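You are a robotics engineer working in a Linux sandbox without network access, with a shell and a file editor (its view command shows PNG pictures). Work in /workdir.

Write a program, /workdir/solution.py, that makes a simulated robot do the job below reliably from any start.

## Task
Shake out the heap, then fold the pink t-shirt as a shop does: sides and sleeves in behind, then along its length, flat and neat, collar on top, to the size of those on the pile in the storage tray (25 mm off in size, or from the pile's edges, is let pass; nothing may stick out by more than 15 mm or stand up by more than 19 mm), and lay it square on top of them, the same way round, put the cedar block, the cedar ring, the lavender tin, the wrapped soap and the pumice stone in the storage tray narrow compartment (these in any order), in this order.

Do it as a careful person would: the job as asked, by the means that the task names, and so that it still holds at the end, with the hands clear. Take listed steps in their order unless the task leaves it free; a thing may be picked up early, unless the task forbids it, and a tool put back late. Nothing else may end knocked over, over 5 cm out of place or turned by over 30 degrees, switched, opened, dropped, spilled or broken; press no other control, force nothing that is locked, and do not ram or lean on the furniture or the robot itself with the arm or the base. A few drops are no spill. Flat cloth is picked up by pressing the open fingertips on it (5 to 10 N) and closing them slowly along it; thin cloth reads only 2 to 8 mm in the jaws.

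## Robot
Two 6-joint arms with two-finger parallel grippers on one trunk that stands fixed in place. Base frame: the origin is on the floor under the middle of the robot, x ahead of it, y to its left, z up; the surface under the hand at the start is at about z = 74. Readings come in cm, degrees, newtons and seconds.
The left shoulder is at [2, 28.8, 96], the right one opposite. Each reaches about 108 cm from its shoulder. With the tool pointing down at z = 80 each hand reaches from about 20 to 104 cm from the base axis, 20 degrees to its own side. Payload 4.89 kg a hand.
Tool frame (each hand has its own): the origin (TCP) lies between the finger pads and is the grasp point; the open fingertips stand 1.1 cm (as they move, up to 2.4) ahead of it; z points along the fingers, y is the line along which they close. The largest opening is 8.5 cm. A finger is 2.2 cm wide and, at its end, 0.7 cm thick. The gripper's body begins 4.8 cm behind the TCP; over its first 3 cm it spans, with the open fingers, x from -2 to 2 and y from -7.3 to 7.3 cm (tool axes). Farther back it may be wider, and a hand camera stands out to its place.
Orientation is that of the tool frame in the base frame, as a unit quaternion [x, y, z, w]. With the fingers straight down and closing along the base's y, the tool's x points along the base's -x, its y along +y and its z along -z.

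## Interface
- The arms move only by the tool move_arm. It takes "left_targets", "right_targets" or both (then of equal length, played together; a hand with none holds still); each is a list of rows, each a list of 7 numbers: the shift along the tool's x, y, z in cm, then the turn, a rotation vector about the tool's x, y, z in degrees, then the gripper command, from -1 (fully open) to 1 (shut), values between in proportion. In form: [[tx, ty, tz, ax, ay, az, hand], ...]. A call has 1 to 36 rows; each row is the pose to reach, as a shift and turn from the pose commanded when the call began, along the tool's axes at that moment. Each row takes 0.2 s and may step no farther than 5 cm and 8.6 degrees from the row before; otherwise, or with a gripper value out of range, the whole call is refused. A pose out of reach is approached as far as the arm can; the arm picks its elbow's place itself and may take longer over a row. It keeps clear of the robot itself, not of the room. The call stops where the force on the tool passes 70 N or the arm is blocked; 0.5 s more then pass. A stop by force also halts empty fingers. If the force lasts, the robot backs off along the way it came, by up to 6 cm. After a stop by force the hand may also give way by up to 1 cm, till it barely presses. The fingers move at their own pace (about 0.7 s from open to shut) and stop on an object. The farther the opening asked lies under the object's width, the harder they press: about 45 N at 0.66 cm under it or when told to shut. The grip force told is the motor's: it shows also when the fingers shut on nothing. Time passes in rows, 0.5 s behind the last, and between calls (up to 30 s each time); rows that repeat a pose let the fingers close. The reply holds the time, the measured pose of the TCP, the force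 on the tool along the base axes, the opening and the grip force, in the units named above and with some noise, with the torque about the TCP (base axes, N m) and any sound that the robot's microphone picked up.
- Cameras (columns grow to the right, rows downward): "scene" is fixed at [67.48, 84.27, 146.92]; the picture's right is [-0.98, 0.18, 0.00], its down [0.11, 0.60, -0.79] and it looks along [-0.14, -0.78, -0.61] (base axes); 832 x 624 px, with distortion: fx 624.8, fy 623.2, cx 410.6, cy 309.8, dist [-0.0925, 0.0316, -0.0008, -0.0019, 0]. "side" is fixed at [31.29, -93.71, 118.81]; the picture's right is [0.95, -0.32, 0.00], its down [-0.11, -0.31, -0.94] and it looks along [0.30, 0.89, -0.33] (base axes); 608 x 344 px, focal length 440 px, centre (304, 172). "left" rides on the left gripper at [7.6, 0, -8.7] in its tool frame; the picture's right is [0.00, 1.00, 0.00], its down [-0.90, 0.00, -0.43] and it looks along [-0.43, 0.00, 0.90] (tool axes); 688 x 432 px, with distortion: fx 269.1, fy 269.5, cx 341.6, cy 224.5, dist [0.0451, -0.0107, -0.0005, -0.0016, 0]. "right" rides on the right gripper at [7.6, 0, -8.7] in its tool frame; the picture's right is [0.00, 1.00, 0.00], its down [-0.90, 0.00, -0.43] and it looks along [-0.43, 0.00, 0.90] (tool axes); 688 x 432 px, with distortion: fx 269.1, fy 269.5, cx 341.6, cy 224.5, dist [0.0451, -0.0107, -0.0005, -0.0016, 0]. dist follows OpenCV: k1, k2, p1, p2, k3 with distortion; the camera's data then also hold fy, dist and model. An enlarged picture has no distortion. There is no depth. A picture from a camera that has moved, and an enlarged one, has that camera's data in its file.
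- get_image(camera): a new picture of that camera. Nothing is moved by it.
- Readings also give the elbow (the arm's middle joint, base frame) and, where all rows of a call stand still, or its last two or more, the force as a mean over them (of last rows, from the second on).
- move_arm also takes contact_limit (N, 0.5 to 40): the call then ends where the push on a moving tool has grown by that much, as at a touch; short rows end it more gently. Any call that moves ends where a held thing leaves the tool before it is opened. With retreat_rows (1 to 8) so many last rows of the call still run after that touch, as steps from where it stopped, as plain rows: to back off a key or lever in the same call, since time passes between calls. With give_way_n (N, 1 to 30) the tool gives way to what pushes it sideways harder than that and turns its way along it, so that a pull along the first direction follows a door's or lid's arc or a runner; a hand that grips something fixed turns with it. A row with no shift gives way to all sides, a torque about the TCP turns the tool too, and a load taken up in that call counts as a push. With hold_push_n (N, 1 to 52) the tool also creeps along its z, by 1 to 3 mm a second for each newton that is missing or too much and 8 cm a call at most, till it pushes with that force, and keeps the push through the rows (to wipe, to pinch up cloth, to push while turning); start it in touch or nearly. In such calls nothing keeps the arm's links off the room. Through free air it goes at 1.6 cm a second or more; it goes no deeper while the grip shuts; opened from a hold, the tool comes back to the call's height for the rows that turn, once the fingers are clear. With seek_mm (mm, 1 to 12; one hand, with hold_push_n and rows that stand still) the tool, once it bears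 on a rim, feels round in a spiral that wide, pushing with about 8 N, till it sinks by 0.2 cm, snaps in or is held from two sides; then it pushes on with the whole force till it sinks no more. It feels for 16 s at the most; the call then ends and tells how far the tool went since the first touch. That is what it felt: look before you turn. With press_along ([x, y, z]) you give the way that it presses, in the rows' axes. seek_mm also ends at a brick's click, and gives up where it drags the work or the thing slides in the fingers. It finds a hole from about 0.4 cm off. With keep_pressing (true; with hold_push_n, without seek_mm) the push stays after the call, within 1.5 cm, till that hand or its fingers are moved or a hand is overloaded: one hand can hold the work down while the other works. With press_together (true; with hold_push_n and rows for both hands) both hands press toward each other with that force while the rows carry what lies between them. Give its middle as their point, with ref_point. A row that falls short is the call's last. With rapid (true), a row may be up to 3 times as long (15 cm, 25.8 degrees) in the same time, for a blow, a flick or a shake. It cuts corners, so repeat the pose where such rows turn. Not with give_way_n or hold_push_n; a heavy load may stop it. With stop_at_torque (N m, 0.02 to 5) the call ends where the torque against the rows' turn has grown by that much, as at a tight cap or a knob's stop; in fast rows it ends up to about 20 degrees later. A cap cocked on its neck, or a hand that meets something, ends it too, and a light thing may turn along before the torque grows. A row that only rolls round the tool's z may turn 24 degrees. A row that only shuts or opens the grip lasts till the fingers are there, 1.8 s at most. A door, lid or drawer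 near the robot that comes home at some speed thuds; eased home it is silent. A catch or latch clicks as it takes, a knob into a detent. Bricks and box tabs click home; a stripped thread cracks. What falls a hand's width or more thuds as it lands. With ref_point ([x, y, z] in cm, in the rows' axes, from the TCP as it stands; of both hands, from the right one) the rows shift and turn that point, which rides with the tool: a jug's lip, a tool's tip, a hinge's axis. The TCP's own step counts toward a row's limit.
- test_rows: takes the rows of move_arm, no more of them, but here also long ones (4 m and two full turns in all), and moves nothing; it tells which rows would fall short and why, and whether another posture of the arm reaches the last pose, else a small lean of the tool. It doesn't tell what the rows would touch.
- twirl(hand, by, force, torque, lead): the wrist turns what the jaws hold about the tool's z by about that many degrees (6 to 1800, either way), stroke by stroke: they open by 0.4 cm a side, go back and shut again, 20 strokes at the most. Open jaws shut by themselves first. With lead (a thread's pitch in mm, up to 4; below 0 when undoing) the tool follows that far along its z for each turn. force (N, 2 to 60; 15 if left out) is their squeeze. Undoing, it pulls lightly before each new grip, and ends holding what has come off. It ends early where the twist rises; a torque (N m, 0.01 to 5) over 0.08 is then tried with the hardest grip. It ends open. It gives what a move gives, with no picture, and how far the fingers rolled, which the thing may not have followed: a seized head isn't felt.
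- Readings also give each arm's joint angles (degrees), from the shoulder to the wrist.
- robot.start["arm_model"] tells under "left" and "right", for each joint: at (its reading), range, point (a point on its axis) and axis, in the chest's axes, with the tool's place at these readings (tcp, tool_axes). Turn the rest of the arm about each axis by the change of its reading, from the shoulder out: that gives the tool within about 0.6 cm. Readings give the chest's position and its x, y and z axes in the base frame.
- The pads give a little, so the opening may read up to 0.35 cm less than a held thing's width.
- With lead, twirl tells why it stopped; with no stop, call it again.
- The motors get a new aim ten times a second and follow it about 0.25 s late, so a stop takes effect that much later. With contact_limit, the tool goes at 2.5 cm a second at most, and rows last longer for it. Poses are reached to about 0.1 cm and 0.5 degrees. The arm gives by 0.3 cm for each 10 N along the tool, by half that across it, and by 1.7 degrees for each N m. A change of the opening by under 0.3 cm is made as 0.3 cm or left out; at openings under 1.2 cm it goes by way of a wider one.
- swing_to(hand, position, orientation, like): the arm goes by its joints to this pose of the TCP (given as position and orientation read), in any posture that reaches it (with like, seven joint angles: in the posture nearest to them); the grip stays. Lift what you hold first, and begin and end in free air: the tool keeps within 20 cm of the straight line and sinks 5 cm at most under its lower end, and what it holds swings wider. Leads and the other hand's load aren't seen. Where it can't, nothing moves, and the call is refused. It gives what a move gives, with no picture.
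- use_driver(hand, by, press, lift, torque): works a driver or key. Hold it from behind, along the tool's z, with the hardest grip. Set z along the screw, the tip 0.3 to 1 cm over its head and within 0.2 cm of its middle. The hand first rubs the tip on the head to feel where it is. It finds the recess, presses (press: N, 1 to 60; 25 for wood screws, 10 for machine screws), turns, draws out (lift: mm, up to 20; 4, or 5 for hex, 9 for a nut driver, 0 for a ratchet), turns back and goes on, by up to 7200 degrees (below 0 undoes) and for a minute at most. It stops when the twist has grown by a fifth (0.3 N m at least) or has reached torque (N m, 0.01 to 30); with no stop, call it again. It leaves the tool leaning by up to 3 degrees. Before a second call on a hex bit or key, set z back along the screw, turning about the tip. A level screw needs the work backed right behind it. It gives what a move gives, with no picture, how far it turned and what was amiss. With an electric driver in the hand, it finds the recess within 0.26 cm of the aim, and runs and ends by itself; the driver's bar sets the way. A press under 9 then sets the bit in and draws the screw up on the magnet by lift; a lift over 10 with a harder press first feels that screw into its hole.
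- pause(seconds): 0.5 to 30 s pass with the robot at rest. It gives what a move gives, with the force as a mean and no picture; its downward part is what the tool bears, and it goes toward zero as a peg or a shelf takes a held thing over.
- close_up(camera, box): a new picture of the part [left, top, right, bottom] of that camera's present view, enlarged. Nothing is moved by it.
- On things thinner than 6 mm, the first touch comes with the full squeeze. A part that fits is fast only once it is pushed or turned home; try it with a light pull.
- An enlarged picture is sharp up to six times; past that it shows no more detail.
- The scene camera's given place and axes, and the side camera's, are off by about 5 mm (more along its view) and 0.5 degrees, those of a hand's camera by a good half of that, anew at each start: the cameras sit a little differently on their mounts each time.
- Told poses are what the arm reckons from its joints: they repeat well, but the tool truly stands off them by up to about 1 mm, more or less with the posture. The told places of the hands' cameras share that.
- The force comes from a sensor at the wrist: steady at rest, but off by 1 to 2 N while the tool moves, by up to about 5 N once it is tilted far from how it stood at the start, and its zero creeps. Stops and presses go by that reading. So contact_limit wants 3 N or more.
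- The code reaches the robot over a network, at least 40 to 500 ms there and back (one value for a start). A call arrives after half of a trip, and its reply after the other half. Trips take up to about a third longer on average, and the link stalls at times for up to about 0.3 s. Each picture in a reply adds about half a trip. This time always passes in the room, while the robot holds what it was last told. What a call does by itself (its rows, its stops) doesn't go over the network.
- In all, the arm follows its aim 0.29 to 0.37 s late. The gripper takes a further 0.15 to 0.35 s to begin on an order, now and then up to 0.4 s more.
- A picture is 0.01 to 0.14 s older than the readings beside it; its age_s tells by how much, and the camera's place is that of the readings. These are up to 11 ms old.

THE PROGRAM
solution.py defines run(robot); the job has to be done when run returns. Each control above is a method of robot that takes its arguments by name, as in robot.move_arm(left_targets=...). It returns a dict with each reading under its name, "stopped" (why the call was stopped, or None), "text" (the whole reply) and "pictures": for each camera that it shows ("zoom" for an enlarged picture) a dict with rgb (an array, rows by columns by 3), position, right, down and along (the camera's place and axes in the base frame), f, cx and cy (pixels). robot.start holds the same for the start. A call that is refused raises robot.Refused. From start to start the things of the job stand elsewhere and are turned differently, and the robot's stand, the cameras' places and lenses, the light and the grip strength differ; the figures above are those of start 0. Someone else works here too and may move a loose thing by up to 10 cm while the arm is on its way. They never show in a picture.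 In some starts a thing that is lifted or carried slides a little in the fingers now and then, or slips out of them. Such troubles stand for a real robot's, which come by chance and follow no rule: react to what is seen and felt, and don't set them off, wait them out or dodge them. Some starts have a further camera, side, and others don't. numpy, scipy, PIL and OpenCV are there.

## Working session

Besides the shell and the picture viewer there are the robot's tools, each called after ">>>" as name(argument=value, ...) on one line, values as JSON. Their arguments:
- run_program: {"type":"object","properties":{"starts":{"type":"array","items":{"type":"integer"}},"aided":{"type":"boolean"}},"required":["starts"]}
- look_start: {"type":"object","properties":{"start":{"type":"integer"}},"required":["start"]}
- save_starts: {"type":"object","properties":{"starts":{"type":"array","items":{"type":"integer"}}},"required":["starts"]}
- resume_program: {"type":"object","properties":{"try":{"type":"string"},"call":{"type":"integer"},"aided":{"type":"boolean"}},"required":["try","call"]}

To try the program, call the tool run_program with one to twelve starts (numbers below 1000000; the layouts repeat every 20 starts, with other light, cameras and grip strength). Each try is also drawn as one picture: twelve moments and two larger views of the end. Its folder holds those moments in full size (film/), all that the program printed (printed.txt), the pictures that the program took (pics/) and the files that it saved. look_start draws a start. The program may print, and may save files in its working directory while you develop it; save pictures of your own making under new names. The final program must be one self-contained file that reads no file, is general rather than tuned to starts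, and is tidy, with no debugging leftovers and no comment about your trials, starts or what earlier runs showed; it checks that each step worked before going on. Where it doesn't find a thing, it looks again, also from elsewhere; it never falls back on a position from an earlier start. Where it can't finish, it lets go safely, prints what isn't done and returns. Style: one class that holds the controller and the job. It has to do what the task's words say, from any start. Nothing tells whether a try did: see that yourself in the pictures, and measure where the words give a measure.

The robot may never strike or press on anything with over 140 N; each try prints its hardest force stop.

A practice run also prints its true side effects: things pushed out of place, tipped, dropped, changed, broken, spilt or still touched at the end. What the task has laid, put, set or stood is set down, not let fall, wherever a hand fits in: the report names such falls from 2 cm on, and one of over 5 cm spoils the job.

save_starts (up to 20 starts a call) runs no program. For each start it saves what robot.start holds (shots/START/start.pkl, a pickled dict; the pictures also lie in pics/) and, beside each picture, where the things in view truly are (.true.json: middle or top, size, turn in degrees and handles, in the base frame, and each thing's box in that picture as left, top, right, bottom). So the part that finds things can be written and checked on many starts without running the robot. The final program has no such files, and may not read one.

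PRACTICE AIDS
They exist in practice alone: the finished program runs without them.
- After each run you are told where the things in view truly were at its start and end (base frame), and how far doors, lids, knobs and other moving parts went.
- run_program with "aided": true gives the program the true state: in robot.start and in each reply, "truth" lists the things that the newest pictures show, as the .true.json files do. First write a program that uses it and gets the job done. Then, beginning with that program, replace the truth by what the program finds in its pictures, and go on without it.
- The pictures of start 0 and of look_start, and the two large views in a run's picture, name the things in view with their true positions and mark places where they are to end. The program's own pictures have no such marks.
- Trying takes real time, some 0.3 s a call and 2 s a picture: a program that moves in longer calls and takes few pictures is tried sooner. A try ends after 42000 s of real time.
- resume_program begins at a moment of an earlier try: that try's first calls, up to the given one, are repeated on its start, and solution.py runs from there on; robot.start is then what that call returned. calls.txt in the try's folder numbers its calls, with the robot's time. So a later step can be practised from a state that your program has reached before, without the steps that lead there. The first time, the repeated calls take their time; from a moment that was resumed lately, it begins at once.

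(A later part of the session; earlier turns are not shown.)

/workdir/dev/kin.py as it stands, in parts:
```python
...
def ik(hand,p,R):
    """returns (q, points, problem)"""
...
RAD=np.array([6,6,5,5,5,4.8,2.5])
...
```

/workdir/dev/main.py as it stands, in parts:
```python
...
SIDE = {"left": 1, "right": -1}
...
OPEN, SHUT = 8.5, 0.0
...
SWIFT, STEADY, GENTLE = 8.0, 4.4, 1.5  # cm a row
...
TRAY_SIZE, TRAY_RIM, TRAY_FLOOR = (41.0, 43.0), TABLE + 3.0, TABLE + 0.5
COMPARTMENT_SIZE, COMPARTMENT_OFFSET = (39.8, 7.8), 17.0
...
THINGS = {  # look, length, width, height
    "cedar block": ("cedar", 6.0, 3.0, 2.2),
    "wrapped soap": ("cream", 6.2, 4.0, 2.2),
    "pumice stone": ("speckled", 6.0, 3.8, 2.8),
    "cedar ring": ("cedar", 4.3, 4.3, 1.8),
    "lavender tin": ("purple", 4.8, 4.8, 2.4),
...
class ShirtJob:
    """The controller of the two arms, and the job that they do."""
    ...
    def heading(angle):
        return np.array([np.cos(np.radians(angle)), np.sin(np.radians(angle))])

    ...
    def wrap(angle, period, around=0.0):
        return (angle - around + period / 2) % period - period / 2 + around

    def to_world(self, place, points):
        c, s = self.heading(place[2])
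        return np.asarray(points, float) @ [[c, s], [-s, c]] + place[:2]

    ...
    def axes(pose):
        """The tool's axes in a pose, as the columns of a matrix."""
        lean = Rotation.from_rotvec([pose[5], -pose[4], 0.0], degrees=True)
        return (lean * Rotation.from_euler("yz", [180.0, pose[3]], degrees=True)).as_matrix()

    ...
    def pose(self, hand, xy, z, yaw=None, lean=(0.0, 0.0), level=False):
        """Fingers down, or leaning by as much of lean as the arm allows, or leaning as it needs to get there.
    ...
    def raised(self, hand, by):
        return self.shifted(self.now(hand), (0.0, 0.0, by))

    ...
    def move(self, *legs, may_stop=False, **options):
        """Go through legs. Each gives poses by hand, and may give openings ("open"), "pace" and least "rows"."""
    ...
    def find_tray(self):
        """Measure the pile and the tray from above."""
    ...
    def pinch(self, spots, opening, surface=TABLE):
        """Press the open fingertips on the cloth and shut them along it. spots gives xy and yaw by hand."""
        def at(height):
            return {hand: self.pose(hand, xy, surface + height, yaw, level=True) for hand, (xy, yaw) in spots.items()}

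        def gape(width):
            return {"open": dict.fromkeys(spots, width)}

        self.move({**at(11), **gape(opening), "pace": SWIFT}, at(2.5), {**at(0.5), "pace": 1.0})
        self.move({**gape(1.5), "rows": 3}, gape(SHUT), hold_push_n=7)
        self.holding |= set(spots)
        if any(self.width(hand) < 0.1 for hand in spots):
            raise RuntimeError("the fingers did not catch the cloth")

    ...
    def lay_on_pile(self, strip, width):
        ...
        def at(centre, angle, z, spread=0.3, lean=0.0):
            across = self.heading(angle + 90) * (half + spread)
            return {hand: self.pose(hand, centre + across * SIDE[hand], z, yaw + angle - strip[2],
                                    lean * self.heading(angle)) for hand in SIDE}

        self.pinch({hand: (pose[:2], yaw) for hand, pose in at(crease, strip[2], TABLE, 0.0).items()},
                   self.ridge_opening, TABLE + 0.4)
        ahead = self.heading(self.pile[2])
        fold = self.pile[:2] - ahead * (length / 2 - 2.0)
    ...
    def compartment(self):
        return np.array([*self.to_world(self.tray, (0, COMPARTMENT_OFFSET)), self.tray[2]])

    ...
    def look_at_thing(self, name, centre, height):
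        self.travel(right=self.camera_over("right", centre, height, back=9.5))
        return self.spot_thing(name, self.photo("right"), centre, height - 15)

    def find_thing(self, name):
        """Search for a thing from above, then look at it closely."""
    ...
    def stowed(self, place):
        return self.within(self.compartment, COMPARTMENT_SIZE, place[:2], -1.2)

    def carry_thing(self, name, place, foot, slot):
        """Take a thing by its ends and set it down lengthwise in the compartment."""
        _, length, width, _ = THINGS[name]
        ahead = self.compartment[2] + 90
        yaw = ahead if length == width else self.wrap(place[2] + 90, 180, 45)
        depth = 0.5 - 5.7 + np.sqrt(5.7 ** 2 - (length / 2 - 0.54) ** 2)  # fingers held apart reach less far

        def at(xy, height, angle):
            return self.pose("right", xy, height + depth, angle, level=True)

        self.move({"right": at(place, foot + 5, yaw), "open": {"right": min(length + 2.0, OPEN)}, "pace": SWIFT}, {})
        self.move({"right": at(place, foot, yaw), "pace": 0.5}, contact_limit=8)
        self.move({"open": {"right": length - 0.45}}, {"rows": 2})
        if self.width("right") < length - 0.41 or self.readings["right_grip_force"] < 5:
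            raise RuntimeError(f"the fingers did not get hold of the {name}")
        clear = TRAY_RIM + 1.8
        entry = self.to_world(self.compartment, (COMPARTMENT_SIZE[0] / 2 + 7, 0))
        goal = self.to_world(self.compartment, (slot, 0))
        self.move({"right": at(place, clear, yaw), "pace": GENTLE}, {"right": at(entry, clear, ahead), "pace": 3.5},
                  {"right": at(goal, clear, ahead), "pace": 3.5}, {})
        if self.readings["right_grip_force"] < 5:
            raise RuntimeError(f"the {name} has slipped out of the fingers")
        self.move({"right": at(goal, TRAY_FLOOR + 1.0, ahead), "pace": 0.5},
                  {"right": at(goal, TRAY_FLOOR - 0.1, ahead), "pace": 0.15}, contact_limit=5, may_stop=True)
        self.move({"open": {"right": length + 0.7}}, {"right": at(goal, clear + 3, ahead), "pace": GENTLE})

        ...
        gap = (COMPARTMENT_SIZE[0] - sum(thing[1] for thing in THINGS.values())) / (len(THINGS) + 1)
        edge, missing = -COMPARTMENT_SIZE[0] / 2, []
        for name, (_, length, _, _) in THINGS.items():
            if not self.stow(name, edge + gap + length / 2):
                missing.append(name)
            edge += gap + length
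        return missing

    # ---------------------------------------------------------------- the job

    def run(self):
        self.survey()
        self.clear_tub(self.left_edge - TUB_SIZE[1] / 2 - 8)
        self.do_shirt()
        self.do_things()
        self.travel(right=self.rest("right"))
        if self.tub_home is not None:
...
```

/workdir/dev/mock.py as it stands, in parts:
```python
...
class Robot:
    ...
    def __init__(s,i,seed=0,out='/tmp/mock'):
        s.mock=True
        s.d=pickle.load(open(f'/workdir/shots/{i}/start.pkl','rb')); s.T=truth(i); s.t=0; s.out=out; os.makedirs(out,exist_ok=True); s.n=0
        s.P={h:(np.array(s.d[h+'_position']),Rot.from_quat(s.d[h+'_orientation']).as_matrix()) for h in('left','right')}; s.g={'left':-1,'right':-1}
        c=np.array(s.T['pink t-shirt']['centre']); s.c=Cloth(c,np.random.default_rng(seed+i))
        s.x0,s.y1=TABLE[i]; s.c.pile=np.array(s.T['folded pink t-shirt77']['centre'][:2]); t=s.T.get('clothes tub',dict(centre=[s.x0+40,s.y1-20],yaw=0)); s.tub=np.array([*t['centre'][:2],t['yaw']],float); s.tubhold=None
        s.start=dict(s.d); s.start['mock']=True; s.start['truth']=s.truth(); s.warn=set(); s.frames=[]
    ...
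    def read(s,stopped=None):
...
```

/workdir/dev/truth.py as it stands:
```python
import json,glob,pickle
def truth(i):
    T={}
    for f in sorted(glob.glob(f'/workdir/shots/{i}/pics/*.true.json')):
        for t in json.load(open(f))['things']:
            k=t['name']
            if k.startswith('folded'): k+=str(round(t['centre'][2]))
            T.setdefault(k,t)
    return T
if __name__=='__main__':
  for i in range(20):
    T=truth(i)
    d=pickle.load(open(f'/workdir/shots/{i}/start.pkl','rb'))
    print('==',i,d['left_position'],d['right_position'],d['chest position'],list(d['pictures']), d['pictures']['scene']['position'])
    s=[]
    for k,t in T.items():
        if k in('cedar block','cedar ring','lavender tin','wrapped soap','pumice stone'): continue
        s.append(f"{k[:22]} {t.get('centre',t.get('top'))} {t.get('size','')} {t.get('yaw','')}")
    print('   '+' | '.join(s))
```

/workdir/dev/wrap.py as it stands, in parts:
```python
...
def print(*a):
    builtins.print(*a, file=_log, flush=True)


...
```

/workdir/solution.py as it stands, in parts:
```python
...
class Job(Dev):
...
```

>>> run_program(starts=[0,1,2,7,9,15], aided=true)

```text
start 0: the program ran to its end; ended at 70 s after 36 calls; force stops 0; side effects: none; picture: runs/008_start0/film.png
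truly, at the start (base frame, cm): pink t-shirt middle [47.7, 7.8, 78.4], its own corners (two of the hem, then the upper outer ends) [[38.3, 7.0, 74.3], [48.7, 9.6, 74.2], [39.6, -4.8, 75.2], [40.8, 13.7, 74.1]], the middle of its top edge [58.6, 4.6, 74.4], 12% lying open; cedar block middle [74.1, -26.0, 75.9], turned -86.0 degrees; storage tray narrow compartment top [48.5, -23.5, 74.5], turned -93.0 degrees; cedar ring middle [80.9, -41.0, 75.7], turned -94.0 degrees; lavender tin middle [80.9, -31.0, 76.0], turned -94.0 degrees; wrapped soap middle [74.1, -36.0, 75.9], turned -86.0 degrees; pumice stone middle [74.1, -46.0, 76.2], turned -86.0 degrees; folded pink t-shirt middle [47.3, -44.8, 77.4], turned -92.0 degrees; folded pink t-shirt middle [48.2, -44.9, 75.4], turned -94.0 degrees; storage tray middle [47.6, -40.5, 75.5], turned -93.0 degrees; small board middle [77.5, -36.0, 74.4], turned -90.0 degrees; clothes tub middle [58.3, 32.8, 78.5], turned -94.0 degrees; blue scarf middle [66.9, -72.9, 76.7], its own corners [[73.5, -65.9, 74.4], [57.9, -66.7, 74.4], [58.3, -77.6, 74.4], [76.6, -80.4, 74.6]], 28% lying open; shallow tub middle [66.5, -73.1, 76.5], turned -90.0 degrees
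truly, at the end (base frame, cm): pink t-shirt middle [47.7, 7.8, 78.4], its own corners (two of the hem, then the upper outer ends) [[38.3, 7.0, 74.3], [48.7, 9.6, 74.2], [39.6, -4.8, 75.2], [40.8, 13.7, 74.1]], the middle of its top edge [58.6, 4.6, 74.4], 12% lying open; cedar block middle [74.1, -26.0, 75.9], turned -86.0 degrees; storage tray narrow compartment top [48.5, -23.5, 74.5], turned -93.0 degrees; cedar ring middle [80.9, -41.0, 75.7], turned -94.0 degrees; lavender tin middle [80.9, -31.0, 76.0], turned -94.0 degrees; wrapped soap middle [74.1, -36.0, 75.9], turned -86.0 degrees; pumice stone middle [74.1, -46.0, 76.2], turned -86.0 degrees; storage tray middle [47.6, -40.5, 75.5], turned -93.0 degrees; folded pink t-shirt middle [47.3, -44.8, 77.4], turned -92.0 degrees; folded pink t-shirt middle [48.2, -44.9, 75.4], turned -94.0 degrees; blue scarf middle [66.9, -72.9, 76.7], its own corners [[73.5, -65.9, 74.4], [57.9, -66.7, 74.4], [58.3, -77.6, 74.4], [76.6, -80.4, 74.6]], 28% lying open; shallow tub middle [66.5, -73.1, 76.5], turned -90.0 degrees
EXC RuntimeError('the arm was stopped (stopped in row 3 (left hand): the arm was blocked (arm near the other arm); the commanded pose is now the measured 
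layout 0 clock 70 real 223

start 1: the program ran to its end; ended at 167 s after 75 calls; force stops 0; side effects: none; picture: runs/008_start1/film.png
truly, at the start (base frame, cm): pink t-shirt middle [42.7, 12.7, 78.4], its own corners (two of the hem, then the upper outer ends) [[33.3, 12.0, 74.3], [43.7, 14.6, 74.2], [34.6, 0.2, 75.2], [35.8, 18.7, 74.1]], the middle of its top edge [53.6, 9.6, 74.4], 12% lying open; cedar block middle [77.1, -23.0, 75.9], turned -94.0 degrees; storage tray narrow compartment top [45.6, -16.1, 74.5], turned -96.0 degrees; cedar ring middle [81.8, -38.7, 75.7], turned -102.0 degrees; lavender tin middle [83.1, -28.8, 76.0], turned -102.0 degrees; wrapped soap middle [75.7, -32.9, 75.9], turned -94.0 degrees; pumice stone middle [74.4, -42.8, 76.2], turned -94.0 degrees; folded pink t-shirt middle [43.2, -37.3, 77.4], turned -96.0 degrees; folded pink t-shirt middle [43.9, -37.8, 75.4], turned -97.0 degrees; storage tray middle [43.7, -33.0, 75.5], turned -96.0 degrees; small board middle [79.1, -33.3, 74.4], turned -98.0 degrees; clothes tub middle [61.7, 39.1, 78.5], turned -112.0 degrees
truly, at the end (base frame, cm): pink t-shirt middle [42.7, 12.7, 78.4], its own corners (two of the hem, then the upper outer ends) [[33.3, 12.0, 74.3], [43.7, 14.6, 74.2], [34.6, 0.2, 75.2], [35.8, 18.7, 74.1]], the middle of its top edge [53.6, 9.6, 74.4], 12% lying open; cedar block middle [77.1, -23.0, 75.9], turned -94.0 degrees; storage tray narrow compartment top [45.6, -16.1, 74.5], turned -96.0 degrees; cedar ring middle [81.8, -38.7, 75.7], turned -102.0 degrees; lavender tin middle [83.1, -28.8, 76.0], turned -102.0 degrees; wrapped soap middle [46.1, -16.8, 75.6], turned -6.0 degrees; pumice stone middle [36.3, -15.7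, 75.9], turned -6.0 degrees; clothes tub middle [61.3, 38.8, 78.5], turned -111.0 degrees; folded pink t-shirt middle [43.2, -37.3, 77.4], turned -96.0 degrees
True True
layout 1 clock 167 real 408

start 2: the program ran to its end; ended at 165 s after 75 calls; force stops 0; side effects: none; picture: runs/008_start2/film.png
truly, at the start (base frame, cm): pink t-shirt middle [54.3, -1.8, 78.4], its own corners (two of the hem, then the upper outer ends) [[63.7, -1.0, 74.3], [53.3, -3.6, 74.2], [62.4, 10.8, 75.2], [61.2, -7.7, 74.1]], the middle of its top edge [43.4, 1.4, 74.4], 12% lying open; cedar block middle [80.0, -32.5, 75.9], turned -71.0 degrees; storage tray narrow compartment top [52.7, -29.9, 74.5], turned -90.0 degrees; cedar ring middle [90.5, -45.2, 75.7], turned -79.0 degrees; lavender tin middle [87.9, -35.6, 76.0], turned -79.0 degrees; wrapped soap middle [82.6, -42.2, 75.9], turned -71.0 degrees; pumice stone middle [85.2, -51.8, 76.2], turned -71.0 degrees; folded pink t-shirt middle [52.8, -51.2, 77.4], turned -89.0 degrees; storage tray middle [52.9, -46.9, 75.5], turned -90.0 degrees; folded pink t-shirt middle [53.6, -50.9, 75.4], turned -90.0 degrees; small board middle [85.9, -41.3, 74.4], turned -75.0 degrees
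truly, at the end (base frame, cm): pink t-shirt middle [54.3, -1.8, 78.4], its own corners (two of the hem, then the upper outer ends) [[63.7, -1.0, 74.3], [53.3, -3.6, 74.2], [62.4, 10.8, 75.2], [61.2, -7.7, 74.1]], the middle of its top edge [43.4, 1.4, 74.4], 12% lying open; cedar block middle [80.0, -32.5, 75.9], turned -71.0 degrees; storage tray narrow compartment top [52.7, -29.9, 74.5], turned -90.0 degrees; cedar ring middle [90.5, -45.2, 75.7], turned -79.0 degrees; lavender tin middle [87.9, -35.6, 76.0], turned -79.0 degrees; wrapped soap middle [53.0, -30.4, 75.6], turned 0.0 degrees; pumice stone middle [42.9, -30.5, 75.9], turned 1.0 degrees; clothes tub middle [83.8, 31.9, 78.5], turned -86.0 degrees
True True
layout 2 clock 165 real 402

start 7: the program ran to its end; ended at 166 s after 75 calls; force stops 0; side effects: none; picture: runs/008_start7/film.png
truly, at the start (base frame, cm): pink t-shirt middle [49.3, -6.8, 78.4], its own corners (two of the hem, then the upper outer ends) [[58.7, -6.0, 74.3], [48.3, -8.6, 74.2], [57.4, 5.7, 75.2], [56.2, -12.7, 74.1]], the middle of its top edge [38.4, -3.6, 74.4], 12% lying open; cedar block middle [78.6, -37.0, 75.9], turned -100.0 degrees; storage tray narrow compartment top [47.8, -33.5, 74.5], turned -92.0 degrees; cedar ring middle [81.7, -53.2, 75.7], turned -108.0 degrees; lavender tin middle [84.1, -43.5, 76.0], turned -108.0 degrees; wrapped soap middle [76.3, -46.7, 75.9], turned -100.0 degrees; pumice stone middle [73.9, -56.5, 76.2], turned -100.0 degrees; folded pink t-shirt middle [47.0, -54.8, 77.4], turned -91.0 degrees; folded pink t-shirt middle [47.9, -54.8, 75.4], turned -93.0 degrees; storage tray middle [47.3, -50.5, 75.5], turned -92.0 degrees; clothes tub middle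 [59.8, 20.5, 78.5], turned -93.0 degrees; small board middle [79.6, -47.5, 74.4], turned -104.0 degrees; blue scarf middle [66.9, -82.9, 76.7], its own corners [[73.5, -75.9, 74.4], [57.9, -76.7, 74.4], [58.3, -87.6, 74.4], [76.5, -90.4, 74.6]], 28% lying open; shallow tub middle [66.5, -83.1, 76.5], turned -90.0 degrees
truly, at the end (base frame, cm): pink t-shirt middle [49.2, -6.7, 78.3], its own corners (two of the hem, then the upper outer ends) [[58.7, -6.0, 74.3], [48.3, -8.6, 74.2], [56.6, 6.6, 75.3], [56.2, -12.7, 74.1]], the middle of its top edge [38.4, -3.6, 74.4], 12% lying open; cedar block middle [78.6, -37.0, 75.9], turned -100.0 degrees; storage tray narrow compartment top [47.8, -33.5, 74.5], turned -92.0 degrees; cedar ring middle [81.7, -53.2, 75.7], turned -108.0 degrees; lavender tin middle [84.1, -43.5, 76.0], turned -108.0 degrees; wrapped soap middle [48.2, -33.5, 75.6], turned -2.0 degrees; pumice stone middle [38.2, -33.0, 75.9], turned -2.0 degrees; clothes tub middle [59.4, 20.9, 78.5], turned -93.0 degrees; folded pink t-shirt middle [47.0, -54.8, 77.4], turned -91.0 degrees
True True
layout 7 clock 166 real 543

start 9: the program ran to its end; ended at 236 s after 103 calls; force stops 0; side effects: none; picture: runs/008_start9/film.png
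truly, at the start (base frame, cm): pink t-shirt middle [54.3, 8.2, 78.4], its own corners (two of the hem, then the upper outer ends) [[63.7, 9.0, 74.3], [53.3, 6.4, 74.2], [62.4, 20.8, 75.2], [61.2, 2.3, 74.1]], the middle of its top edge [43.4, 11.4, 74.4], 12% lying open; cedar block middle [79.1, -21.0, 75.9], turned -86.0 degrees; storage tray narrow compartment top [52.7, -17.5, 74.5], turned -88.0 degrees; cedar ring middle [85.9, -36.0, 75.7], turned -94.0 degrees; lavender tin middle [85.9, -26.0, 76.0], turned -94.0 degrees; wrapped soap middle [79.1, -31.0, 75.9], turned -86.0 degrees; pumice stone middle [79.1, -41.0, 76.2], turned -86.0 degrees; folded pink t-shirt middle [53.2, -38.8, 77.4], turned -88.0 degrees; folded pink t-shirt middle [53.9, -38.4, 75.4], turned -89.0 degrees; storage tray middle [53.2, -34.5, 75.5], turned -88.0 degrees; small board middle [82.5, -31.0, 74.4], turned -90.0 degrees
truly, at the end (base frame, cm): pink t-shirt middle [54.3, 8.2, 78.4], its own corners (two of the hem, then the upper outer ends) [[63.7, 9.0, 74.3], [53.3, 6.4, 74.2], [62.4, 20.8, 75.2], [61.2, 2.3, 74.1]], the middle of its top edge [43.4, 11.4, 74.4], 12% lying open; cedar block middle [79.0, -20.0, 75.9], turned -86.0 degrees; storage tray narrow compartment top [52.7, -17.5, 74.5], turned -88.0 degrees; cedar ring middle [85.9, -36.0, 75.7], turned -94.0 degrees; lavender tin middle [85.9, -26.0, 76.0], turned -94.0 degrees; wrapped soap middle [52.8, -17.5, 75.6], turned 1.0 degrees; pumice stone middle [42.8, -17.7, 75.9], turned 2.0 degrees; clothes tub middle [82.9, 46.4, 78.5], turned -94.0 degrees; folded pink t-shirt middle [53.2, -38.8, 77.4], turned -88.0 degrees
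True True
layout 9 clock 236 real 612

start 15: the program ran to its end; ended at 176 s after 75 calls; force stops 0; side effects: none; picture: runs/008_start15/film.png
truly, at the start (base frame, cm): pink t-shirt middle [52.7, 17.7, 78.4], its own corners (two of the hem, then the upper outer ends) [[43.3, 17.0, 74.3], [53.7, 19.6, 74.2], [44.6, 5.2, 75.2], [45.8, 23.7, 74.1]], the middle of its top edge [63.6, 14.6, 74.4], 12% lying open; cedar block middle [80.4, -14.7, 75.9], turned -58.0 degrees; storage tray narrow compartment top [51.0, -13.8, 74.5], turned -88.0 degrees; cedar ring middle [93.4, -24.7, 75.7], turned -66.0 degrees; lavender tin middle [88.7, -15.9, 76.0], turned -66.0 degrees; wrapped soap middle [85.1, -23.5, 75.9], turned -58.0 degrees; pumice stone middle [89.8, -32.4, 76.2], turned -58.0 degrees; folded pink t-shirt middle [51.5, -35.2, 77.4], turned -88.0 degrees; folded pink t-shirt middle [52.2, -34.7, 75.4], turned -89.0 degrees; storage tray middle [51.5, -30.8, 75.5], turned -88.0 degrees; clothes tub middle [62.3, 46.2, 78.5], turned -89.0 degrees; blue scarf middle [71.9, -62.9, 76.7], its own corners [[78.5, -55.9, 74.4], [62.9, -56.7, 74.4], [63.3, -67.6, 74.4], [81.5, -70.4, 74.6]], 28% lying open; shallow tub middle [71.5, -63.1, 76.5], turned -90.0 degrees
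truly, at the end (base frame, cm): pink t-shirt middle [52.7, 17.7, 78.4], its own corners (two of the hem, then the upper outer ends) [[43.3, 17.0, 74.3], [53.7, 19.6, 74.2], [44.7, 5.2, 75.2], [45.8, 23.7, 74.1]], the middle of its top edge [63.6, 14.6, 74.4], 12% lying open; cedar block middle [80.4, -14.7, 75.9], turned -58.0 degrees; storage tray narrow compartment top [51.0, -13.8, 74.5], turned -88.0 degrees; cedar ring middle [93.4, -24.7, 75.7], turned -66.0 degrees; lavender tin middle [88.7, -15.9, 76.0], turned -66.0 degrees; wrapped soap middle [51.3, -13.9, 75.6], turned 2.0 degrees; pumice stone middle [41.2, -14.3, 75.9], turned 4.0 degrees; clothes tub middle [61.7, 46.6, 78.5], turned -89.0 degrees
True True
layout 15 clock 175 real 477
```

```bash
cd /workdir; for i in 0 1 7 9; do echo == $i; grep -v '^        T' runs/008_start$i/log.txt | sed -n '/> pinch/,/> stow/p' | cut -c1-260 | grep -v '^>' | head -14; done; grep -E '^(moving|putting)|read_tub [TF]|> move_tub' runs/008_start9/log.txt
```

```text
== 0
   189s c52.0 #30 n10   | l [51.6 42.5 74.5 -89.8 -0.1 0.1] e0.1 F[0.0 -0.1 -0.3] w5.04 g0 | r [70.5 -11.6 74.4 89.7 -0.1 0.2] e0.2 F[0.5 -0.9 0.4] w5.01 g0 
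   195s c55.0 #31 n4 {hold_push_n:7}  | l [51.6 42.6 73.9 -89.8 -0.1 0.1] e0.6 F[-1.2 -0.8 8.0] w0.0 g36 | r [70.5 -11.6 73.9 89.7 0.1 0.1] e0.5 F[1.6 -1.3 6.5] w0.0 g36 
the fingers did not catch the cloth
   201s c58.4 #32 n7   | l [51.5 42.5 91.8 -89.8 -0.0 0.2] e0.3 F[0.2 -0.7 -1.6] w4.0 g0 | r [70.5 -11.7 91.8 89.7 -0.3 0.2] e0.2 F[0.2 -0.2 0.1] w4.0 g0 
   204s c60.2 #33 n5   | l [51.6 42.6 111.7 -89.8 -0.1 0.1] e0.1 F[-0.2 -0.1 -0.5] w4.0 g0 | r [70.5 -11.6 111.7 89.7 -0.4 0.1] e0.1 F[1.0 -1.0 0.5] w4.0 g0 
PILE -90
   212s c64.5 #34 n14   | l [68.2 -34.7 116.4 -93.0 31.6 -29.5] e0.1 F[-0.4 -0.7 0.6] w0.52 g0 | r [67.3 -57.7 116.3 -92.8 0.1 0.1] e0.2 F[0.3 -0.8 1.0] w0.44 g0 
   219s c68.7 #35 n17   | l [31.4 -33.1 80.3 -92.9 0.2 -0.3] e0.2 F[0.7 -0.2 -0.1] w0.52 g0 | r [30.3 -55.9 80.4 -92.8 -2.4 3.7] e0.1 F[0.7 -0.8 -0.2] w0.44 g0 
   223s c70.4 #36 n5  stopped in row 3 (left hand): the arm was blocked (arm near the other  | l [31.4 -33.0 80.4 -92.9 0.1 -0.2] e11.6 F[0.2 -0.1 -0.7] w3.0 g0 | r [30.2 -55.9 80.4 -92.7 -2.5 3.8] e11.6 F[0.9 -1.7 1.6] w3.04 g0 
Traceback (most recent call last):
  File "solution.py", line 1093, in run
    job.run()
    ~~~~~~~^^
  File "solution.py", line 1116, in run
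== 1
   161s c52.9 #30 n10   | l [46.6 48.1 74.5 -90.2 0.0 0.0] e0.1 F[-0.1 0.5 0.3] w5.01 g0 | r [65.5 -5.0 74.4 89.8 -0.2 -0.3] e0.2 F[0.3 -0.8 1.6] w5.01 g0 
   166s c55.4 #31 n4 {hold_push_n:7}  | l [46.6 48.1 73.9 -90.2 0.0 0.0] e0.6 F[-0.7 0.5 2.3] w0.0 g26 | r [65.5 -4.9 74.0 89.8 -0.2 -0.3] e0.4 F[-0.2 -0.8 1.0] w0.0 g28 
the fingers did not catch the cloth
   171s c58.2 #32 n7   | l [46.6 48.1 92.0 -90.2 0.1 0.1] e0.1 F[0.1 0.1 -0.3] w3.99 g0 | r [65.4 -5.0 91.9 89.8 -0.1 -0.2] e0.1 F[-0.2 -0.1 -0.2] w3.99 g0 
   174s c60.1 #33 n5   | l [46.6 48.1 111.9 -90.2 0.2 -0.0] e0.1 F[0.3 -0.2 -0.1] w3.99 g0 | r [65.5 -5.0 112.0 89.8 -0.1 -0.2] e0.1 F[-0.4 -0.5 0.1] w3.99 g0 
PILE -90
   181s c64.7 #34 n14   | l [66.0 -28.0 116.2 -95.0 22.4 -19.5] e0.5 F[-1.9 0.8 -0.1] w0.63 g0 | r [63.4 -50.9 116.3 -95.3 0.0 0.2] e0.2 F[0.9 -0.6 0.4] w0.57 g0 
   189s c68.8 #35 n17   | l [28.7 -24.5 80.4 -95.3 0.2 -0.2] e0.1 F[-0.1 0.0 -0.3] w0.63 g0 | r [26.5 -47.4 80.4 -95.4 -12.3 17.0] e0.1 F[1.2 -0.1 0.7] w0.57 g0 
   194s c71.4 #36 n6   | l [28.7 -24.5 92.0 -95.3 0.2 -0.2] e0.0 F[-0.8 0.7 -0.6] w3.03 g0 | r [27.5 -48.8 92.0 -95.4 -12.2 16.9] e0.1 F[1.5 0.1 0.2] w3.03 g0 
   200s c75.2 #37 n14   | l [48.4 70.1 116.2 -90.2 -0.1 0.2] e0.5 F[0.0 -0.8 -1.0] w3.03 g0 
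PILE 90
   208s c79.6 #38 n15   | l [65.5 -28.1 116.5 84.5 22.4 -19.9] e0.1 F[-2.0 1.1 -0.9] w0.45 g0 | r [63.4 -51.0 116.4 84.4 -0.0 -0.2] e0.1 F[0.1 -0.7 0.8] w0.48 g0 
   216s c83.9 #39 n17   | l [28.7 -24.6 80.4 84.6 0.0 0.2] e0.1 F[0.0 0.0 -0.2] w0.45 g0 | r [26.5 -47.4 80.4 84.8 -12.3 17.3] e0.1 F[1.3 -0.2 1.2] w0.48 g0 
   220s c86.3 #40 n6   | l [28.7 -24.5 91.9 84.6 0.0 0.2] e0.1 F[0.5 0.6 -0.1] w3.03 g0 | r [27.6 -48.8 92.0 84.8 -12.3 17.0] e0.1 F[1.3 -0.1 -0.1] w3.0 g0 
== 7
   212s c51.9 #30 n10   | l [51.9 32.6 74.4 -90.0 0.0 0.2] e0.2 F[0.1 0.0 -0.1] w5.0 g0 | r [71.1 -21.6 74.6 89.8 0.1 0.1] e0.3 F[0.3 0.5 0.8] w5.04 g0 
   220s c55.8 #31 n4 {hold_push_n:7}  | l [51.9 32.6 73.9 -90.0 0.0 0.2] e0.6 F[-0.8 0.0 5.8] w0.0 g26 | r [71.2 -21.7 73.9 89.8 0.2 -0.0] e0.7 F[-1.8 0.0 7.2] w0.0 g27 
the fingers did not catch the cloth
   225s c59.0 #32 n7   | l [51.9 32.6 91.8 -90.0 0.0 0.2] e0.2 F[0.4 -0.1 -0.4] w4.0 g0 | r [71.1 -21.7 91.7 89.8 0.2 -0.0] e0.3 F[0.2 1.1 0.2] w4.0 g0 
   229s c60.7 #33 n5   | l [51.9 32.6 111.8 -90.0 0.0 0.2] e0.0 F[0.3 0.1 -0.3] w4.0 g0 | r [71.1 -21.8 111.7 89.8 0.2 -0.0] e0.1 F[0.2 0.6 -0.1] w4.0 g0 
PILE -90
   236s c65.4 #34 n14   | l [68.3 -43.5 116.4 -90.8 46.2 -49.3] e0.1 F[5.7 -0.6 0.6] w0.65 g0 | r [68.2 -66.4 116.3 -90.8 -0.1 0.2] e0.2 F[-0.3 0.3 0.2] w0.52 g0 
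   244s c69.4 #35 n17  stopped in row 17 (left hand): the arm was blocked (arm near the other | l [35.8 -42.9 84.3 -90.8 1.7 -2.4] e5.9 F[0.2 -0.3 -0.2] w0.65 g0 | r [35.6 -66.2 84.4 -90.8 0.3 -0.0] e6.1 F[0.1 0.5 0.7] w0.52 g0 
   248s c71.8 #36 n5   | l [35.8 -42.6 92.1 -90.9 1.7 -2.5] e0.2 F[0.6 -0.3 0.0] w2.95 g0 | r [35.8 -66.1 92.1 -90.8 0.3 -0.0] e0.2 F[0.0 0.3 0.4] w3.04 g0 
   255s c75.3 #37 n14   | l [47.8 53.2 116.0 -89.8 0.2 -0.3] e0.2 F[0.5 0.0 -0.1] w2.95 g0 
PILE 90
   265s c80.3 #38 n15   | l [68.3 -43.4 115.9 89.0 46.1 -49.0] e0.5 F[5.4 -0.2 0.6] w0.49 g0 | r [68.0 -66.5 116.4 89.2 0.2 -0.2] e0.1 F[0.1 0.4 0.3] w0.49 g0 
   273s c84.5 #39 n17   | l [33.0 -42.9 81.7 89.2 0.3 -0.0] e2.1 F[0.4 -0.3 0.4] w0.49 g0 | r [31.3 -65.7 80.8 89.2 0.0 0.3] e0.5 F[0.3 0.6 0.5] w0.49 g0 
   277s c86.8 #40 n6   | l [33.0 -42.8 92.0 89.2 0.3 -0.0] e0.1 F[0.5 -0.1 -0.1] w2.95 g0 | r [31.3 -65.7 92.0 89.2 0.0 0.3] e0.1 F[-0.4 0.2 -0.4] w2.95 g0 
== 9
   164s c58.8 #30 n10   | l [56.6 47.4 74.5 -90.1 0.1 -0.2] e0.1 F[-0.2 0.1 1.1] w5.04 g0 | r [75.5 -6.7 74.5 89.8 -0.2 0.0] e0.1 F[0.3 -0.2 0.7] w5.04 g0 
   168s c61.6 #31 n4 {hold_push_n:7}  | l [56.6 47.5 74.1 -90.1 0.1 -0.2] e0.4 F[0.0 0.0 1.4] w0.0 g21 | r [75.5 -6.7 73.9 89.8 -0.2 0.0] e0.6 F[-0.8 -0.2 4.7] w0.0 g21 
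the fingers did not catch the cloth
   175s c65.0 #32 n7   | l [56.6 47.5 92.0 -90.1 0.2 -0.1] e0.0 F[0.0 0.2 0.5] w4.01 g0 | r [75.5 -6.6 91.7 89.8 -0.2 0.0] e0.3 F[0.5 0.3 -0.2] w4.01 g0 
   178s c67.0 #33 n5   | l [56.6 47.4 112.0 -90.1 0.2 -0.1] e0.0 F[0.4 -0.4 0.0] w4.01 g0 | r [75.4 -6.7 111.8 89.8 -0.2 0.0] e0.1 F[-0.4 -0.5 0.3] w4.01 g0 
PILE -90
   187s c71.8 #34 n14   | l [73.6 -26.3 116.2 -86.9 29.8 -22.3] e0.3 F[-1.4 1.3 1.1] w0.6 g0 | r [74.5 -49.3 116.3 -87.2 0.2 0.0] e0.1 F[-0.2 0.5 -0.4] w0.48 g0 
   193s c76.2 #35 n17   | l [36.5 -28.1 80.4 -87.4 0.2 -0.2] e0.1 F[-0.3 0.0 0.9] w0.6 g0 | r [37.5 -51.0 80.5 -87.2 0.2 0.1] e0.1 F[0.3 -0.1 0.2] w0.48 g0 
   198s c78.7 #36 n5   | l [36.5 -28.0 92.0 -87.4 0.0 -0.2] e0.1 F[0.0 1.2 0.5] w3.0 g0 | r [37.5 -51.0 92.0 -87.2 0.2 0.0] e0.1 F[0.2 0.4 -0.5] w2.95 g0 
   204s c82.7 #37 n14   | l [48.2 68.4 116.0 -89.9 0.1 -0.2] e0.2 F[0.3 -0.5 1.2] w3.0 g0 
PILE 90
   213s c87.6 #38 n15   | l [73.0 -26.4 115.9 92.4 29.3 -22.8] e0.6 F[-0.4 1.8 0.6] w0.6 g0 | r [74.5 -49.4 116.2 92.4 -0.1 0.2] e0.2 F[-0.1 -0.1 0.1] w0.53 g0 
   220s c92.0 #39 n17   | l [36.7 -28.1 80.4 93.1 0.2 -0.1] e0.2 F[0.1 0.3 0.8] w0.6 g0 | r [37.4 -51.3 80.5 92.9 -0.2 -0.2] e0.3 F[0.6 0.1 0.1] w0.53 g0 
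   225s c94.7 #40 n6   | l [36.6 -28.1 91.9 93.0 0.2 -0.1] e0.1 F[0.3 0.2 0.6] w3.0 g0 | r [37.4 -51.3 92.0 92.9 -0.2 -0.2] e0.0 F[0.2 -0.4 -0.4] w3.05 g0 
< read_tub True [82.8 46.5 86.4]
> move_tub ([95.9 37.0 180.0]) 
< read_tub True [82.8 46.5 86.4]
< read_tub True [95.1 37.4 -0.0]
> move_tub ([95.9 13.4 180.0]) 
< read_tub True [95.5 37.5 -0.2]
< read_tub True [95.6 13.3 0.0]
putting the wrapped soap away: the arm was stopped (stopped in row 10 (right hand): the force on the tool changed by as much as was asked; the commanded pose now lies on the row's line, as far along as the tool got)
putting the wrapped soap away: the arm was stopped (stopped in row 10 (right hand): the force on the tool changed by as much as was asked; the commanded pose now lies on the row's line, as far along as the tool got)
putting the wrapped soap away: the arm was stopped (stopped in row 10 (right hand): the force on the tool changed by as much as was asked; the commanded pose now lies on the row's line, as far along as the tool got)
putting the wrapped soap away: the arm was stopped (stopped in row 11 (right hand): the force on the tool changed by as much as was asked; the commanded pose now lies on the row's line, as far along as the tool got)
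> move_tub ([82.8 46.5 86.4]) 
< read_tub True [95.7 13.4 180.0]
< read_tub True [82.4 46.4 86.3]
```

```bash
cd /workdir; grep -v '^        T' runs/008_start9/log.txt | sed -n '/> stow (wrapped/,/< stow/p' | grep -E 'spot_thing \(\[|contact|carry' | cut -c1-250 | head -16; grep -n -A12 'def pinch' dev/p3.py | cut -c1-200; ls runs/008_start9/pics | tail -32 | grep png | tr '\n' ' '
```

```text
< spot_thing ([79.1 -31.0 94.5] 74.8) 
< spot_thing ([78.9 -31.1 94.5] 74.8) 
> carry_thing (wrapped soap [78.9 -31.1 94.5] 74.8 0.000) 
   325s c139.1 #59 n10 {contact_limit:8} stopped in row 10 (right hand): the force on the tool changed by as mu | r [78.9 -31.2 75.6 4.5 -0.0 0.5] e0.9 F[-0.6 -0.5 2.6] w8.23 g1 
< spot_thing ([80.2 -28.7 91.5] 74.8) 
< spot_thing ([80.1 -28.7 90.0] 74.8) 
> carry_thing (wrapped soap [80.1 -28.7 90.0] 74.8 0.000) 
   359s c152.9 #66 n10 {contact_limit:8} stopped in row 10 (right hand): the force on the tool changed by as mu | r [80.0 -28.7 75.4 0.3 0.1 0.0] e0.7 F[0.3 0.0 -0.3] w8.23 g0 
< spot_thing ([80.3 -28.7 90.0] 74.8) 
< spot_thing ([80.1 -28.9 91.5] 74.8) 
> carry_thing (wrapped soap [80.1 -28.9 91.5] 74.8 0.000) 
   390s c167.4 #73 n10 {contact_limit:8} stopped in row 10 (right hand): the force on the tool changed by as mu | r [80.0 -28.8 75.1 1.6 -0.0 0.1] e0.4 F[-0.7 -0.8 3.3] w8.23 g0 
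< spot_thing ([80.3 -28.7 91.5] 74.8) 
< spot_thing ([80.1 -28.7 90.0] 74.8) 
> carry_thing (wrapped soap [80.1 -28.7 90.0] 74.8 0.000) 
   428s c181.4 #80 n11 {contact_limit:8} stopped in row 11 (right hand): the force on the tool changed by as mu | r [80.2 -28.6 75.5 0.0 0.1 0.2] e0.8 F[0.6 0.1 0.1] w8.23 g0 
1:def pinch(b,h,xy,yaw,w,n,push,extra={}):
2-    R=down(yaw); tip=1.1+1.3*(1-(w/8.5)**2)
3-    b.go({h:([*xy,84],R,grip(w)),**extra},{h:([*xy,74.6+tip],),'n':3},tag='down')
4-    p=b.pos(h); R=b.rot(h); g0=grip(w)
5-    tr=[(p+[.06*(i%2),0,0],R,g) for i,g in enumerate([g0]*3+list(np.linspace(g0,1,n+1)[1:])+[1,1,1])]
6-    b.play({h:tr},hold_push_n=push); b.log(f'pinch w{w} n{n} push{push}'); say(b.last['text'].split('chest axes')[-1][60:400])
7-def viewpose(h,P,ye):
8-    s=SIDE[h]; eye=np.array([P[0]+5,P[1]+48*s,124])
9-    return look(eye,[P[0],P[1],104],up=(0,0,1))
10-def run(robot):
11-    b=B(robot); i=which(robot); x0,y1=TABLE[i]; ye=y1-74; b.log(f'start {i}')
12-    V={0:(8.5,8,7,'top'),3:(6,8,7,'tip'),7:(6,1,7,'top'),10:(8.5,1,7,'tip'),15:(6,4,10,'top'),8:(8.5,4,10,'tip')}[i]
13-    t=b.true('clothes tub'); a=np.radians(t['yaw']); e=np.array(t['centre'][:2])-11.4*np.array([np.cos(a),np.sin(a)]); yaw=t['yaw']+90
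058_right.png 061_right.png 072_right.png 074_right.png 077_right.png 083_right.png 085_right.png 092_right.png 094_right.png 100_right.png 102_right.png 108_right.png 111_right.png 120_right.png 124_left.png 132_left.png 
```

```bash
cd /workdir
cat > /tmp/t7.py <<'E'
import sys; sys.path.insert(0,'dev')
from main import *
from kin import ik,gap,RAD
from truth import truth
class Rb: start={}
j=ShirtJob(Rb)
def G(L,R):
    a=[ik(h,p[:3]-2.5*j.axes(p)[:,2],j.axes(p)) for h,p in(('left',L),('right',R))]
    A,B=a[0][1],a[1][1]; t=np.linspace(0,1,9)[None,:,None]
    aa=(A[:-1,None]*(1-t)+A[1:,None]*t).reshape(-1,3); bb=(B[:-1,None]*(1-t)+B[1:,None]*t).reshape(-1,3); r=np.repeat(RAD,9)
    D=np.linalg.norm(aa[:,None]-bb[None],axis=2)-r[:,None]-r[None]; k=np.unravel_index(D.argmin(),D.shape)
    return f'{D.min():4.1f}({k[0]//9}{k[1]//9}){a[0][2]}{a[1][2]}'
for i in range(20):
    t=truth(i)['folded pink t-shirt77']; pile=np.array([*t['centre'][:2],j.wrap(t['yaw'],90)]); s=f'{i:2} {pile[:2]}'
    fold=j.to_world(pile,(-16,0)); ac=j.heading(pile[2]+90)*11.5
    for ll,rl in(((0,0),(0,0)),((0,-15),(0,0)),((-15,0),(0,0)),((-10,-15),(0,0)),((0,-15),(0,15)),((0,-25),(0,0))):
        s+=' | '+G(j.pose('left',fold+ac,80,-90+pile[2],ll),j.pose('right',fold-ac,80,-90+pile[2],rl))
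    print(s, j.pose('right',fold-ac,80,-90)[4:].round())
E
python3 /tmp/t7.py
```

```text
 0 [ 47.3 -44.8] |  2.4(40) |  4.5(50) |  7.1(50) |  6.7(50) |  4.3(50) |  5.6(50) [-2.  3.]
 1 [ 43.2 -37.3] |  3.9(40) |  6.9(50) |  7.1(50) |  8.2(50) |  6.9(50) |  8.5(50) [-12.  17.]
 2 [ 52.8 -51.2] |  3.5(30) |  6.1(30) |  9.4(30) |  9.5(30) |  6.1(40) |  8.1(40) [0. 0.]
 3 [ 52.6 -39.5] |  7.7(43) | 11.4(50) | 11.3(43) | 13.5(50) | 10.6(50) | 12.3(50) [0. 0.]
 4 [ 53.3 -50.2] |  4.5(30) |  7.2(30) |  9.8(43) | 10.6(30) |  7.3(40) |  9.3(40) [0. 0.]
 5 [ 47.8 -44.3] |  2.2(40) |  4.4(50) |  7.1(50) |  6.6(50) |  4.1(50) |  5.4(50) [0. 0.]
 6 [ 53.6 -38.4] |  9.8(43) | 15.6(50) | 13.8(55) | 16.3(55) | 14.6(50) | 16.5(50) [0. 0.]
 7 [ 47.  -54.8] | -2.3(30) |  0.5(40) |  3.4(30) |  4.2(40) |  0.7(40) |  1.8(50) [0. 0.]
 8 [ 52.4 -49.8] |  4.1(30) |  7.1(40) |  9.9(43) | 10.4(30) |  7.0(40) |  8.8(50) [0. 0.]
 9 [ 53.2 -38.8] |  8.0(43) | 12.4(50) | 11.6(43) | 14.5(50) | 11.5(50) | 13.3(50) [0. 0.]
10 [ 47.6 -45.2] |  1.3(40) |  3.6(50) |  6.6(50) |  5.9(50) |  3.3(50) |  4.5(50) [0. 0.]
11 [ 46.  -39.9] |  3.0(40) |  4.8(50) |  6.5(50) |  6.7(50) |  5.0(50) |  6.3(50) [-5.  7.]
12 [ 52.8 -47.9] |  5.5(30) |  8.6(40) | 10.6(43) | 11.9(30) |  8.5(40) | 10.1(50) [0. 0.]
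13 [ 47.4 -48.9] | -1.1(40) |  1.8(50) |  4.6(30) |  4.4(50) |  1.4(50) |  2.4(50) [0. 0.]
14 [ 47.  -35.1] |  7.3(50) |  9.4(50) | 10.5(50) | 11.0(50) |  9.4(50) | 10.7(50) [-8.  7.]
15 [ 51.5 -35.2] |  8.6(43) | 12.7(50) | 12.2(44) | 14.5(50) | 11.8(50) | 13.7(50) [0. 0.]
16 [ 47.8 -35.4] |  6.7(50) |  8.6(50) | 10.0(50) | 10.3(50) |  8.3(50) |  9.9(50) [-4.  4.]
17 [ 46.9 -45.1] |  0.5(40) |  2.6(50) |  5.6(50) |  4.9(50) |  2.4(50) |  3.6(50) [0. 0.]
18 [ 52.2 -36.7] |  8.1(43) | 12.2(50) | 11.7(43) | 14.2(50) | 11.3(50) | 13.2(50) [0. 0.]
19 [ 46.7 -51.8] | -2.3(30) |  0.6(40) |  3.5(30) |  3.7(50) |  0.6(50) |  1.3(50) [0. 0.]
```

```bash
cd /workdir; python3 - <<'E'
s=open('dev/main.py').read()
def sub(a,b,new):
    global s
    i=s.index(a); j=s.index(b,i); s=s[:i]+new+s[j:]
def rep(a,b):
    global s
    assert s.count(a)>=1,a
    s=s.replace(a,b)
rep('''            across = self.heading(angle + 90) * (half + spread)
            return {hand: self.pose(hand, centre + across * SIDE[hand], z, yaw + angle - strip[2],
                                    lean * self.heading(angle)) for hand in SIDE}
''','''            across = self.heading(angle + 90) * (half + spread)
            x, y = centre + across
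            aside = np.clip(0.9 * (-y - 20) + 1.5 * (38 - x), 0, 28)  # keeps the left wrist off the right arm
            leans = {"left": (-aside, -aside / 3), "right": lean * self.heading(angle)}
            return {hand: self.pose(hand, centre + across * SIDE[hand], z, yaw + angle - strip[2], leans[hand])
                    for hand in SIDE}
''')
rep('''self.move({**gape(1.5), "rows": 3}, gape(SHUT), hold_push_n=7)''','''self.move({}, {**gape(1.5), "rows": 3}, gape(SHUT), hold_push_n=7)''')
sub('    def carry_thing(','    # ---------------------------------------------------------------- the job','''    def carry_thing(self, name, place, foot, slot, by_sides):
        """Take a thing by its ends or its sides, and set it down lengthwise in the compartment."""
        _, length, width, _ = THINGS[name]
        span, lengthwise = width if by_sides else length, self.compartment[2] + (0 if by_sides else 90)
        yaw = lengthwise if length == width else self.wrap(place[2] + (0 if by_sides else 90), 180, 45)
        depth = 0.5 - 5.7 + np.sqrt(5.7 ** 2 - (span / 2 - 0.54) ** 2)  # fingers held apart reach less far

        def at(xy, height, angle=lengthwise):
            return {"right": self.pose("right", xy, height + depth, angle, level=True)}

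        self.move({**at(place, foot + 5, yaw), "open": {"right": span + 1.8}, "pace": SWIFT}, {})
        self.move({**at(place, foot, yaw), "pace": 0.5}, contact_limit=8)
        self.move({"open": {"right": span - 0.45}}, {"rows": 2})
        if self.width("right") < span - 0.41 or self.readings["right_grip_force"] < 5:
            raise RuntimeError("the fingers did not get hold of it")
        clear = TRAY_RIM + 1.8
        entry = self.to_world(self.compartment, (COMPARTMENT_SIZE[0] / 2 + 7, 0))
        goal = self.to_world(self.compartment, (slot, 0))
        self.move({**at(place, clear, yaw), "pace": GENTLE}, {**at(entry, clear), "pace": 3.5},
                  {**at(goal, clear), "pace": 3.5}, {})
        if self.readings["right_grip_force"] < 5:
            raise RuntimeError("it has slipped out of the fingers")
        self.move({**at(goal, TRAY_FLOOR + 1.0), "pace": 0.5}, {**at(goal, TRAY_FLOOR - 0.1), "pace": 0.15},
                  contact_limit=5, may_stop=True)
        self.move({"open": {"right": span + 0.7}}, {**at(goal, clear + 3), "pace": GENTLE})

    def stow(self, name, slot, by_sides=False):
        """One try at putting a thing in its slot; tells whether it is then seen in the compartment."""
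        try:
            place, foot = self.find_thing(name)
            if self.stowed(place):
                return True
            self.carry_thing(name, place, foot, slot, by_sides)
            seen = self.look_at_thing(name, self.to_world(self.compartment, (slot, 0)), 26)
            return bool(seen) and self.stowed(seen[0])
        except RuntimeError as trouble:
            print(f"putting the {name} away:", trouble)
            self.move({"open": {"right": min(self.opening["right"] + 1.0, OPEN)}},
                      {"right": self.raised("right", 8), "pace": GENTLE}, may_stop=True)
            return False

    def do_things(self):
        """Give each thing a slot of its own in the compartment; gives the things that are not in it."""
        self.find_tray()
        lengths = np.array([thing[1] for thing in THINGS.values()])
        gap = (COMPARTMENT_SIZE[0] - lengths.sum()) / (len(THINGS) + 1)
        slots = dict(zip(THINGS, np.cumsum(lengths + gap) - lengths / 2 - COMPARTMENT_SIZE[0] / 2))
        missing = list(THINGS)
        for by_sides in (False, False, True, False, True):
            missing = [name for name in missing if not self.stow(name, slots[name], by_sides)]
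        return missing

''')
open('dev/main.py','w').write(s)
E
cat dev/main.py dev/wrap.py dev/x2.py > solution.py; (for i in 0 1 2; do python3 dev/mock.py $i > /tmp/m$i.txt 2>&1; done) & (for i in 7 9 19; do python3 dev/mock.py $i 1 > /tmp/m$i.txt 2>&1; done); wait; for i in 0 1 2 7 9 19; do cat /tmp/m$i.txt; grep -E '^(folding|moving)' /tmp/mock$i/log.txt; done
```

```text
shirt True
layout 0 clock 275 real 26
time 275.3999999999998
   !! call 19 row 5: right reach+1.8 at [48. 54. 87.]
   !! call 20 row 0: right reach+2.0 at [48. 55. 76.]
   !! call 21 row 0: right reach+1.9 at [48. 55. 78.]
   !! call 89 row 7: arms gap 2.8
   !! call 90 row 0: arms gap 2.8
   !! call 91 row 0: arms gap 3.0
shirt True
layout 1 clock 309 real 25
time 309.29999999999967
   !! call 86 row 5: right reach+0.5 at [58. 32. 95.]
   !! call 130 row 3: left reach+0.2 at [78. 42. 81.]
   !! call 130 row 3: right reach+0.8 at [ 78. -15.  81.]
shirt True
layout 2 clock 468 real 50
time 468.2999999999994
folding the shirt: the shirt does not come to lie flat
shirt False
layout 7 clock 139 real 11
time 139.20000000000002
folding the shirt: what the hand held has slipped out of its fingers
folding the shirt: what the hand held has slipped out of its fingers
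folding the shirt: what the hand held has slipped out of its fingers
   !! call 19 row 5: right reach+2.5 at [52. 54. 87.]
   !! call 20 row 0: right reach+2.8 at [52. 54. 76.]
   !! call 21 row 0: right reach+2.7 at [52. 54. 78.]
   !! call 37 row 5: right reach+0.5 at [51. 37. 95.]
shirt False
EXC RuntimeError('the clothes tub is not found')
layout 9 clock 239 real 23
time 239.19999999999965
folding the shirt: what the hand held has slipped out of its fingers
folding the shirt: what the hand held has slipped out of its fingers
folding the shirt: what the hand held has slipped out of its fingers
   !! call 15 row 1: arms gap 0.5
   !! call 16 row 0: arms gap -0.5
   !! call 16 row 3: left reach+1.6 at [ 55. -33. 104.]
   !! call 21 row 1: arms gap 0.5
   !! call 22 row 0: arms gap -0.5
   !! call 22 row 3: left reach+1.6 at [ 55. -33. 104.]
   !! call 27 row 1: arms gap 0.5
   !! call 28 row 0: arms gap -0.5
   !! call 28 row 3: left reach+1.6 at [ 55. -33. 104.]
shirt False
layout 19 clock 82 real 3
time 81.60000000000004
folding the shirt: what the hand held has slipped out of its fingers
folding the shirt: what the hand held has slipped out of its fingers
folding the shirt: what the hand held has slipped out of its fingers
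```

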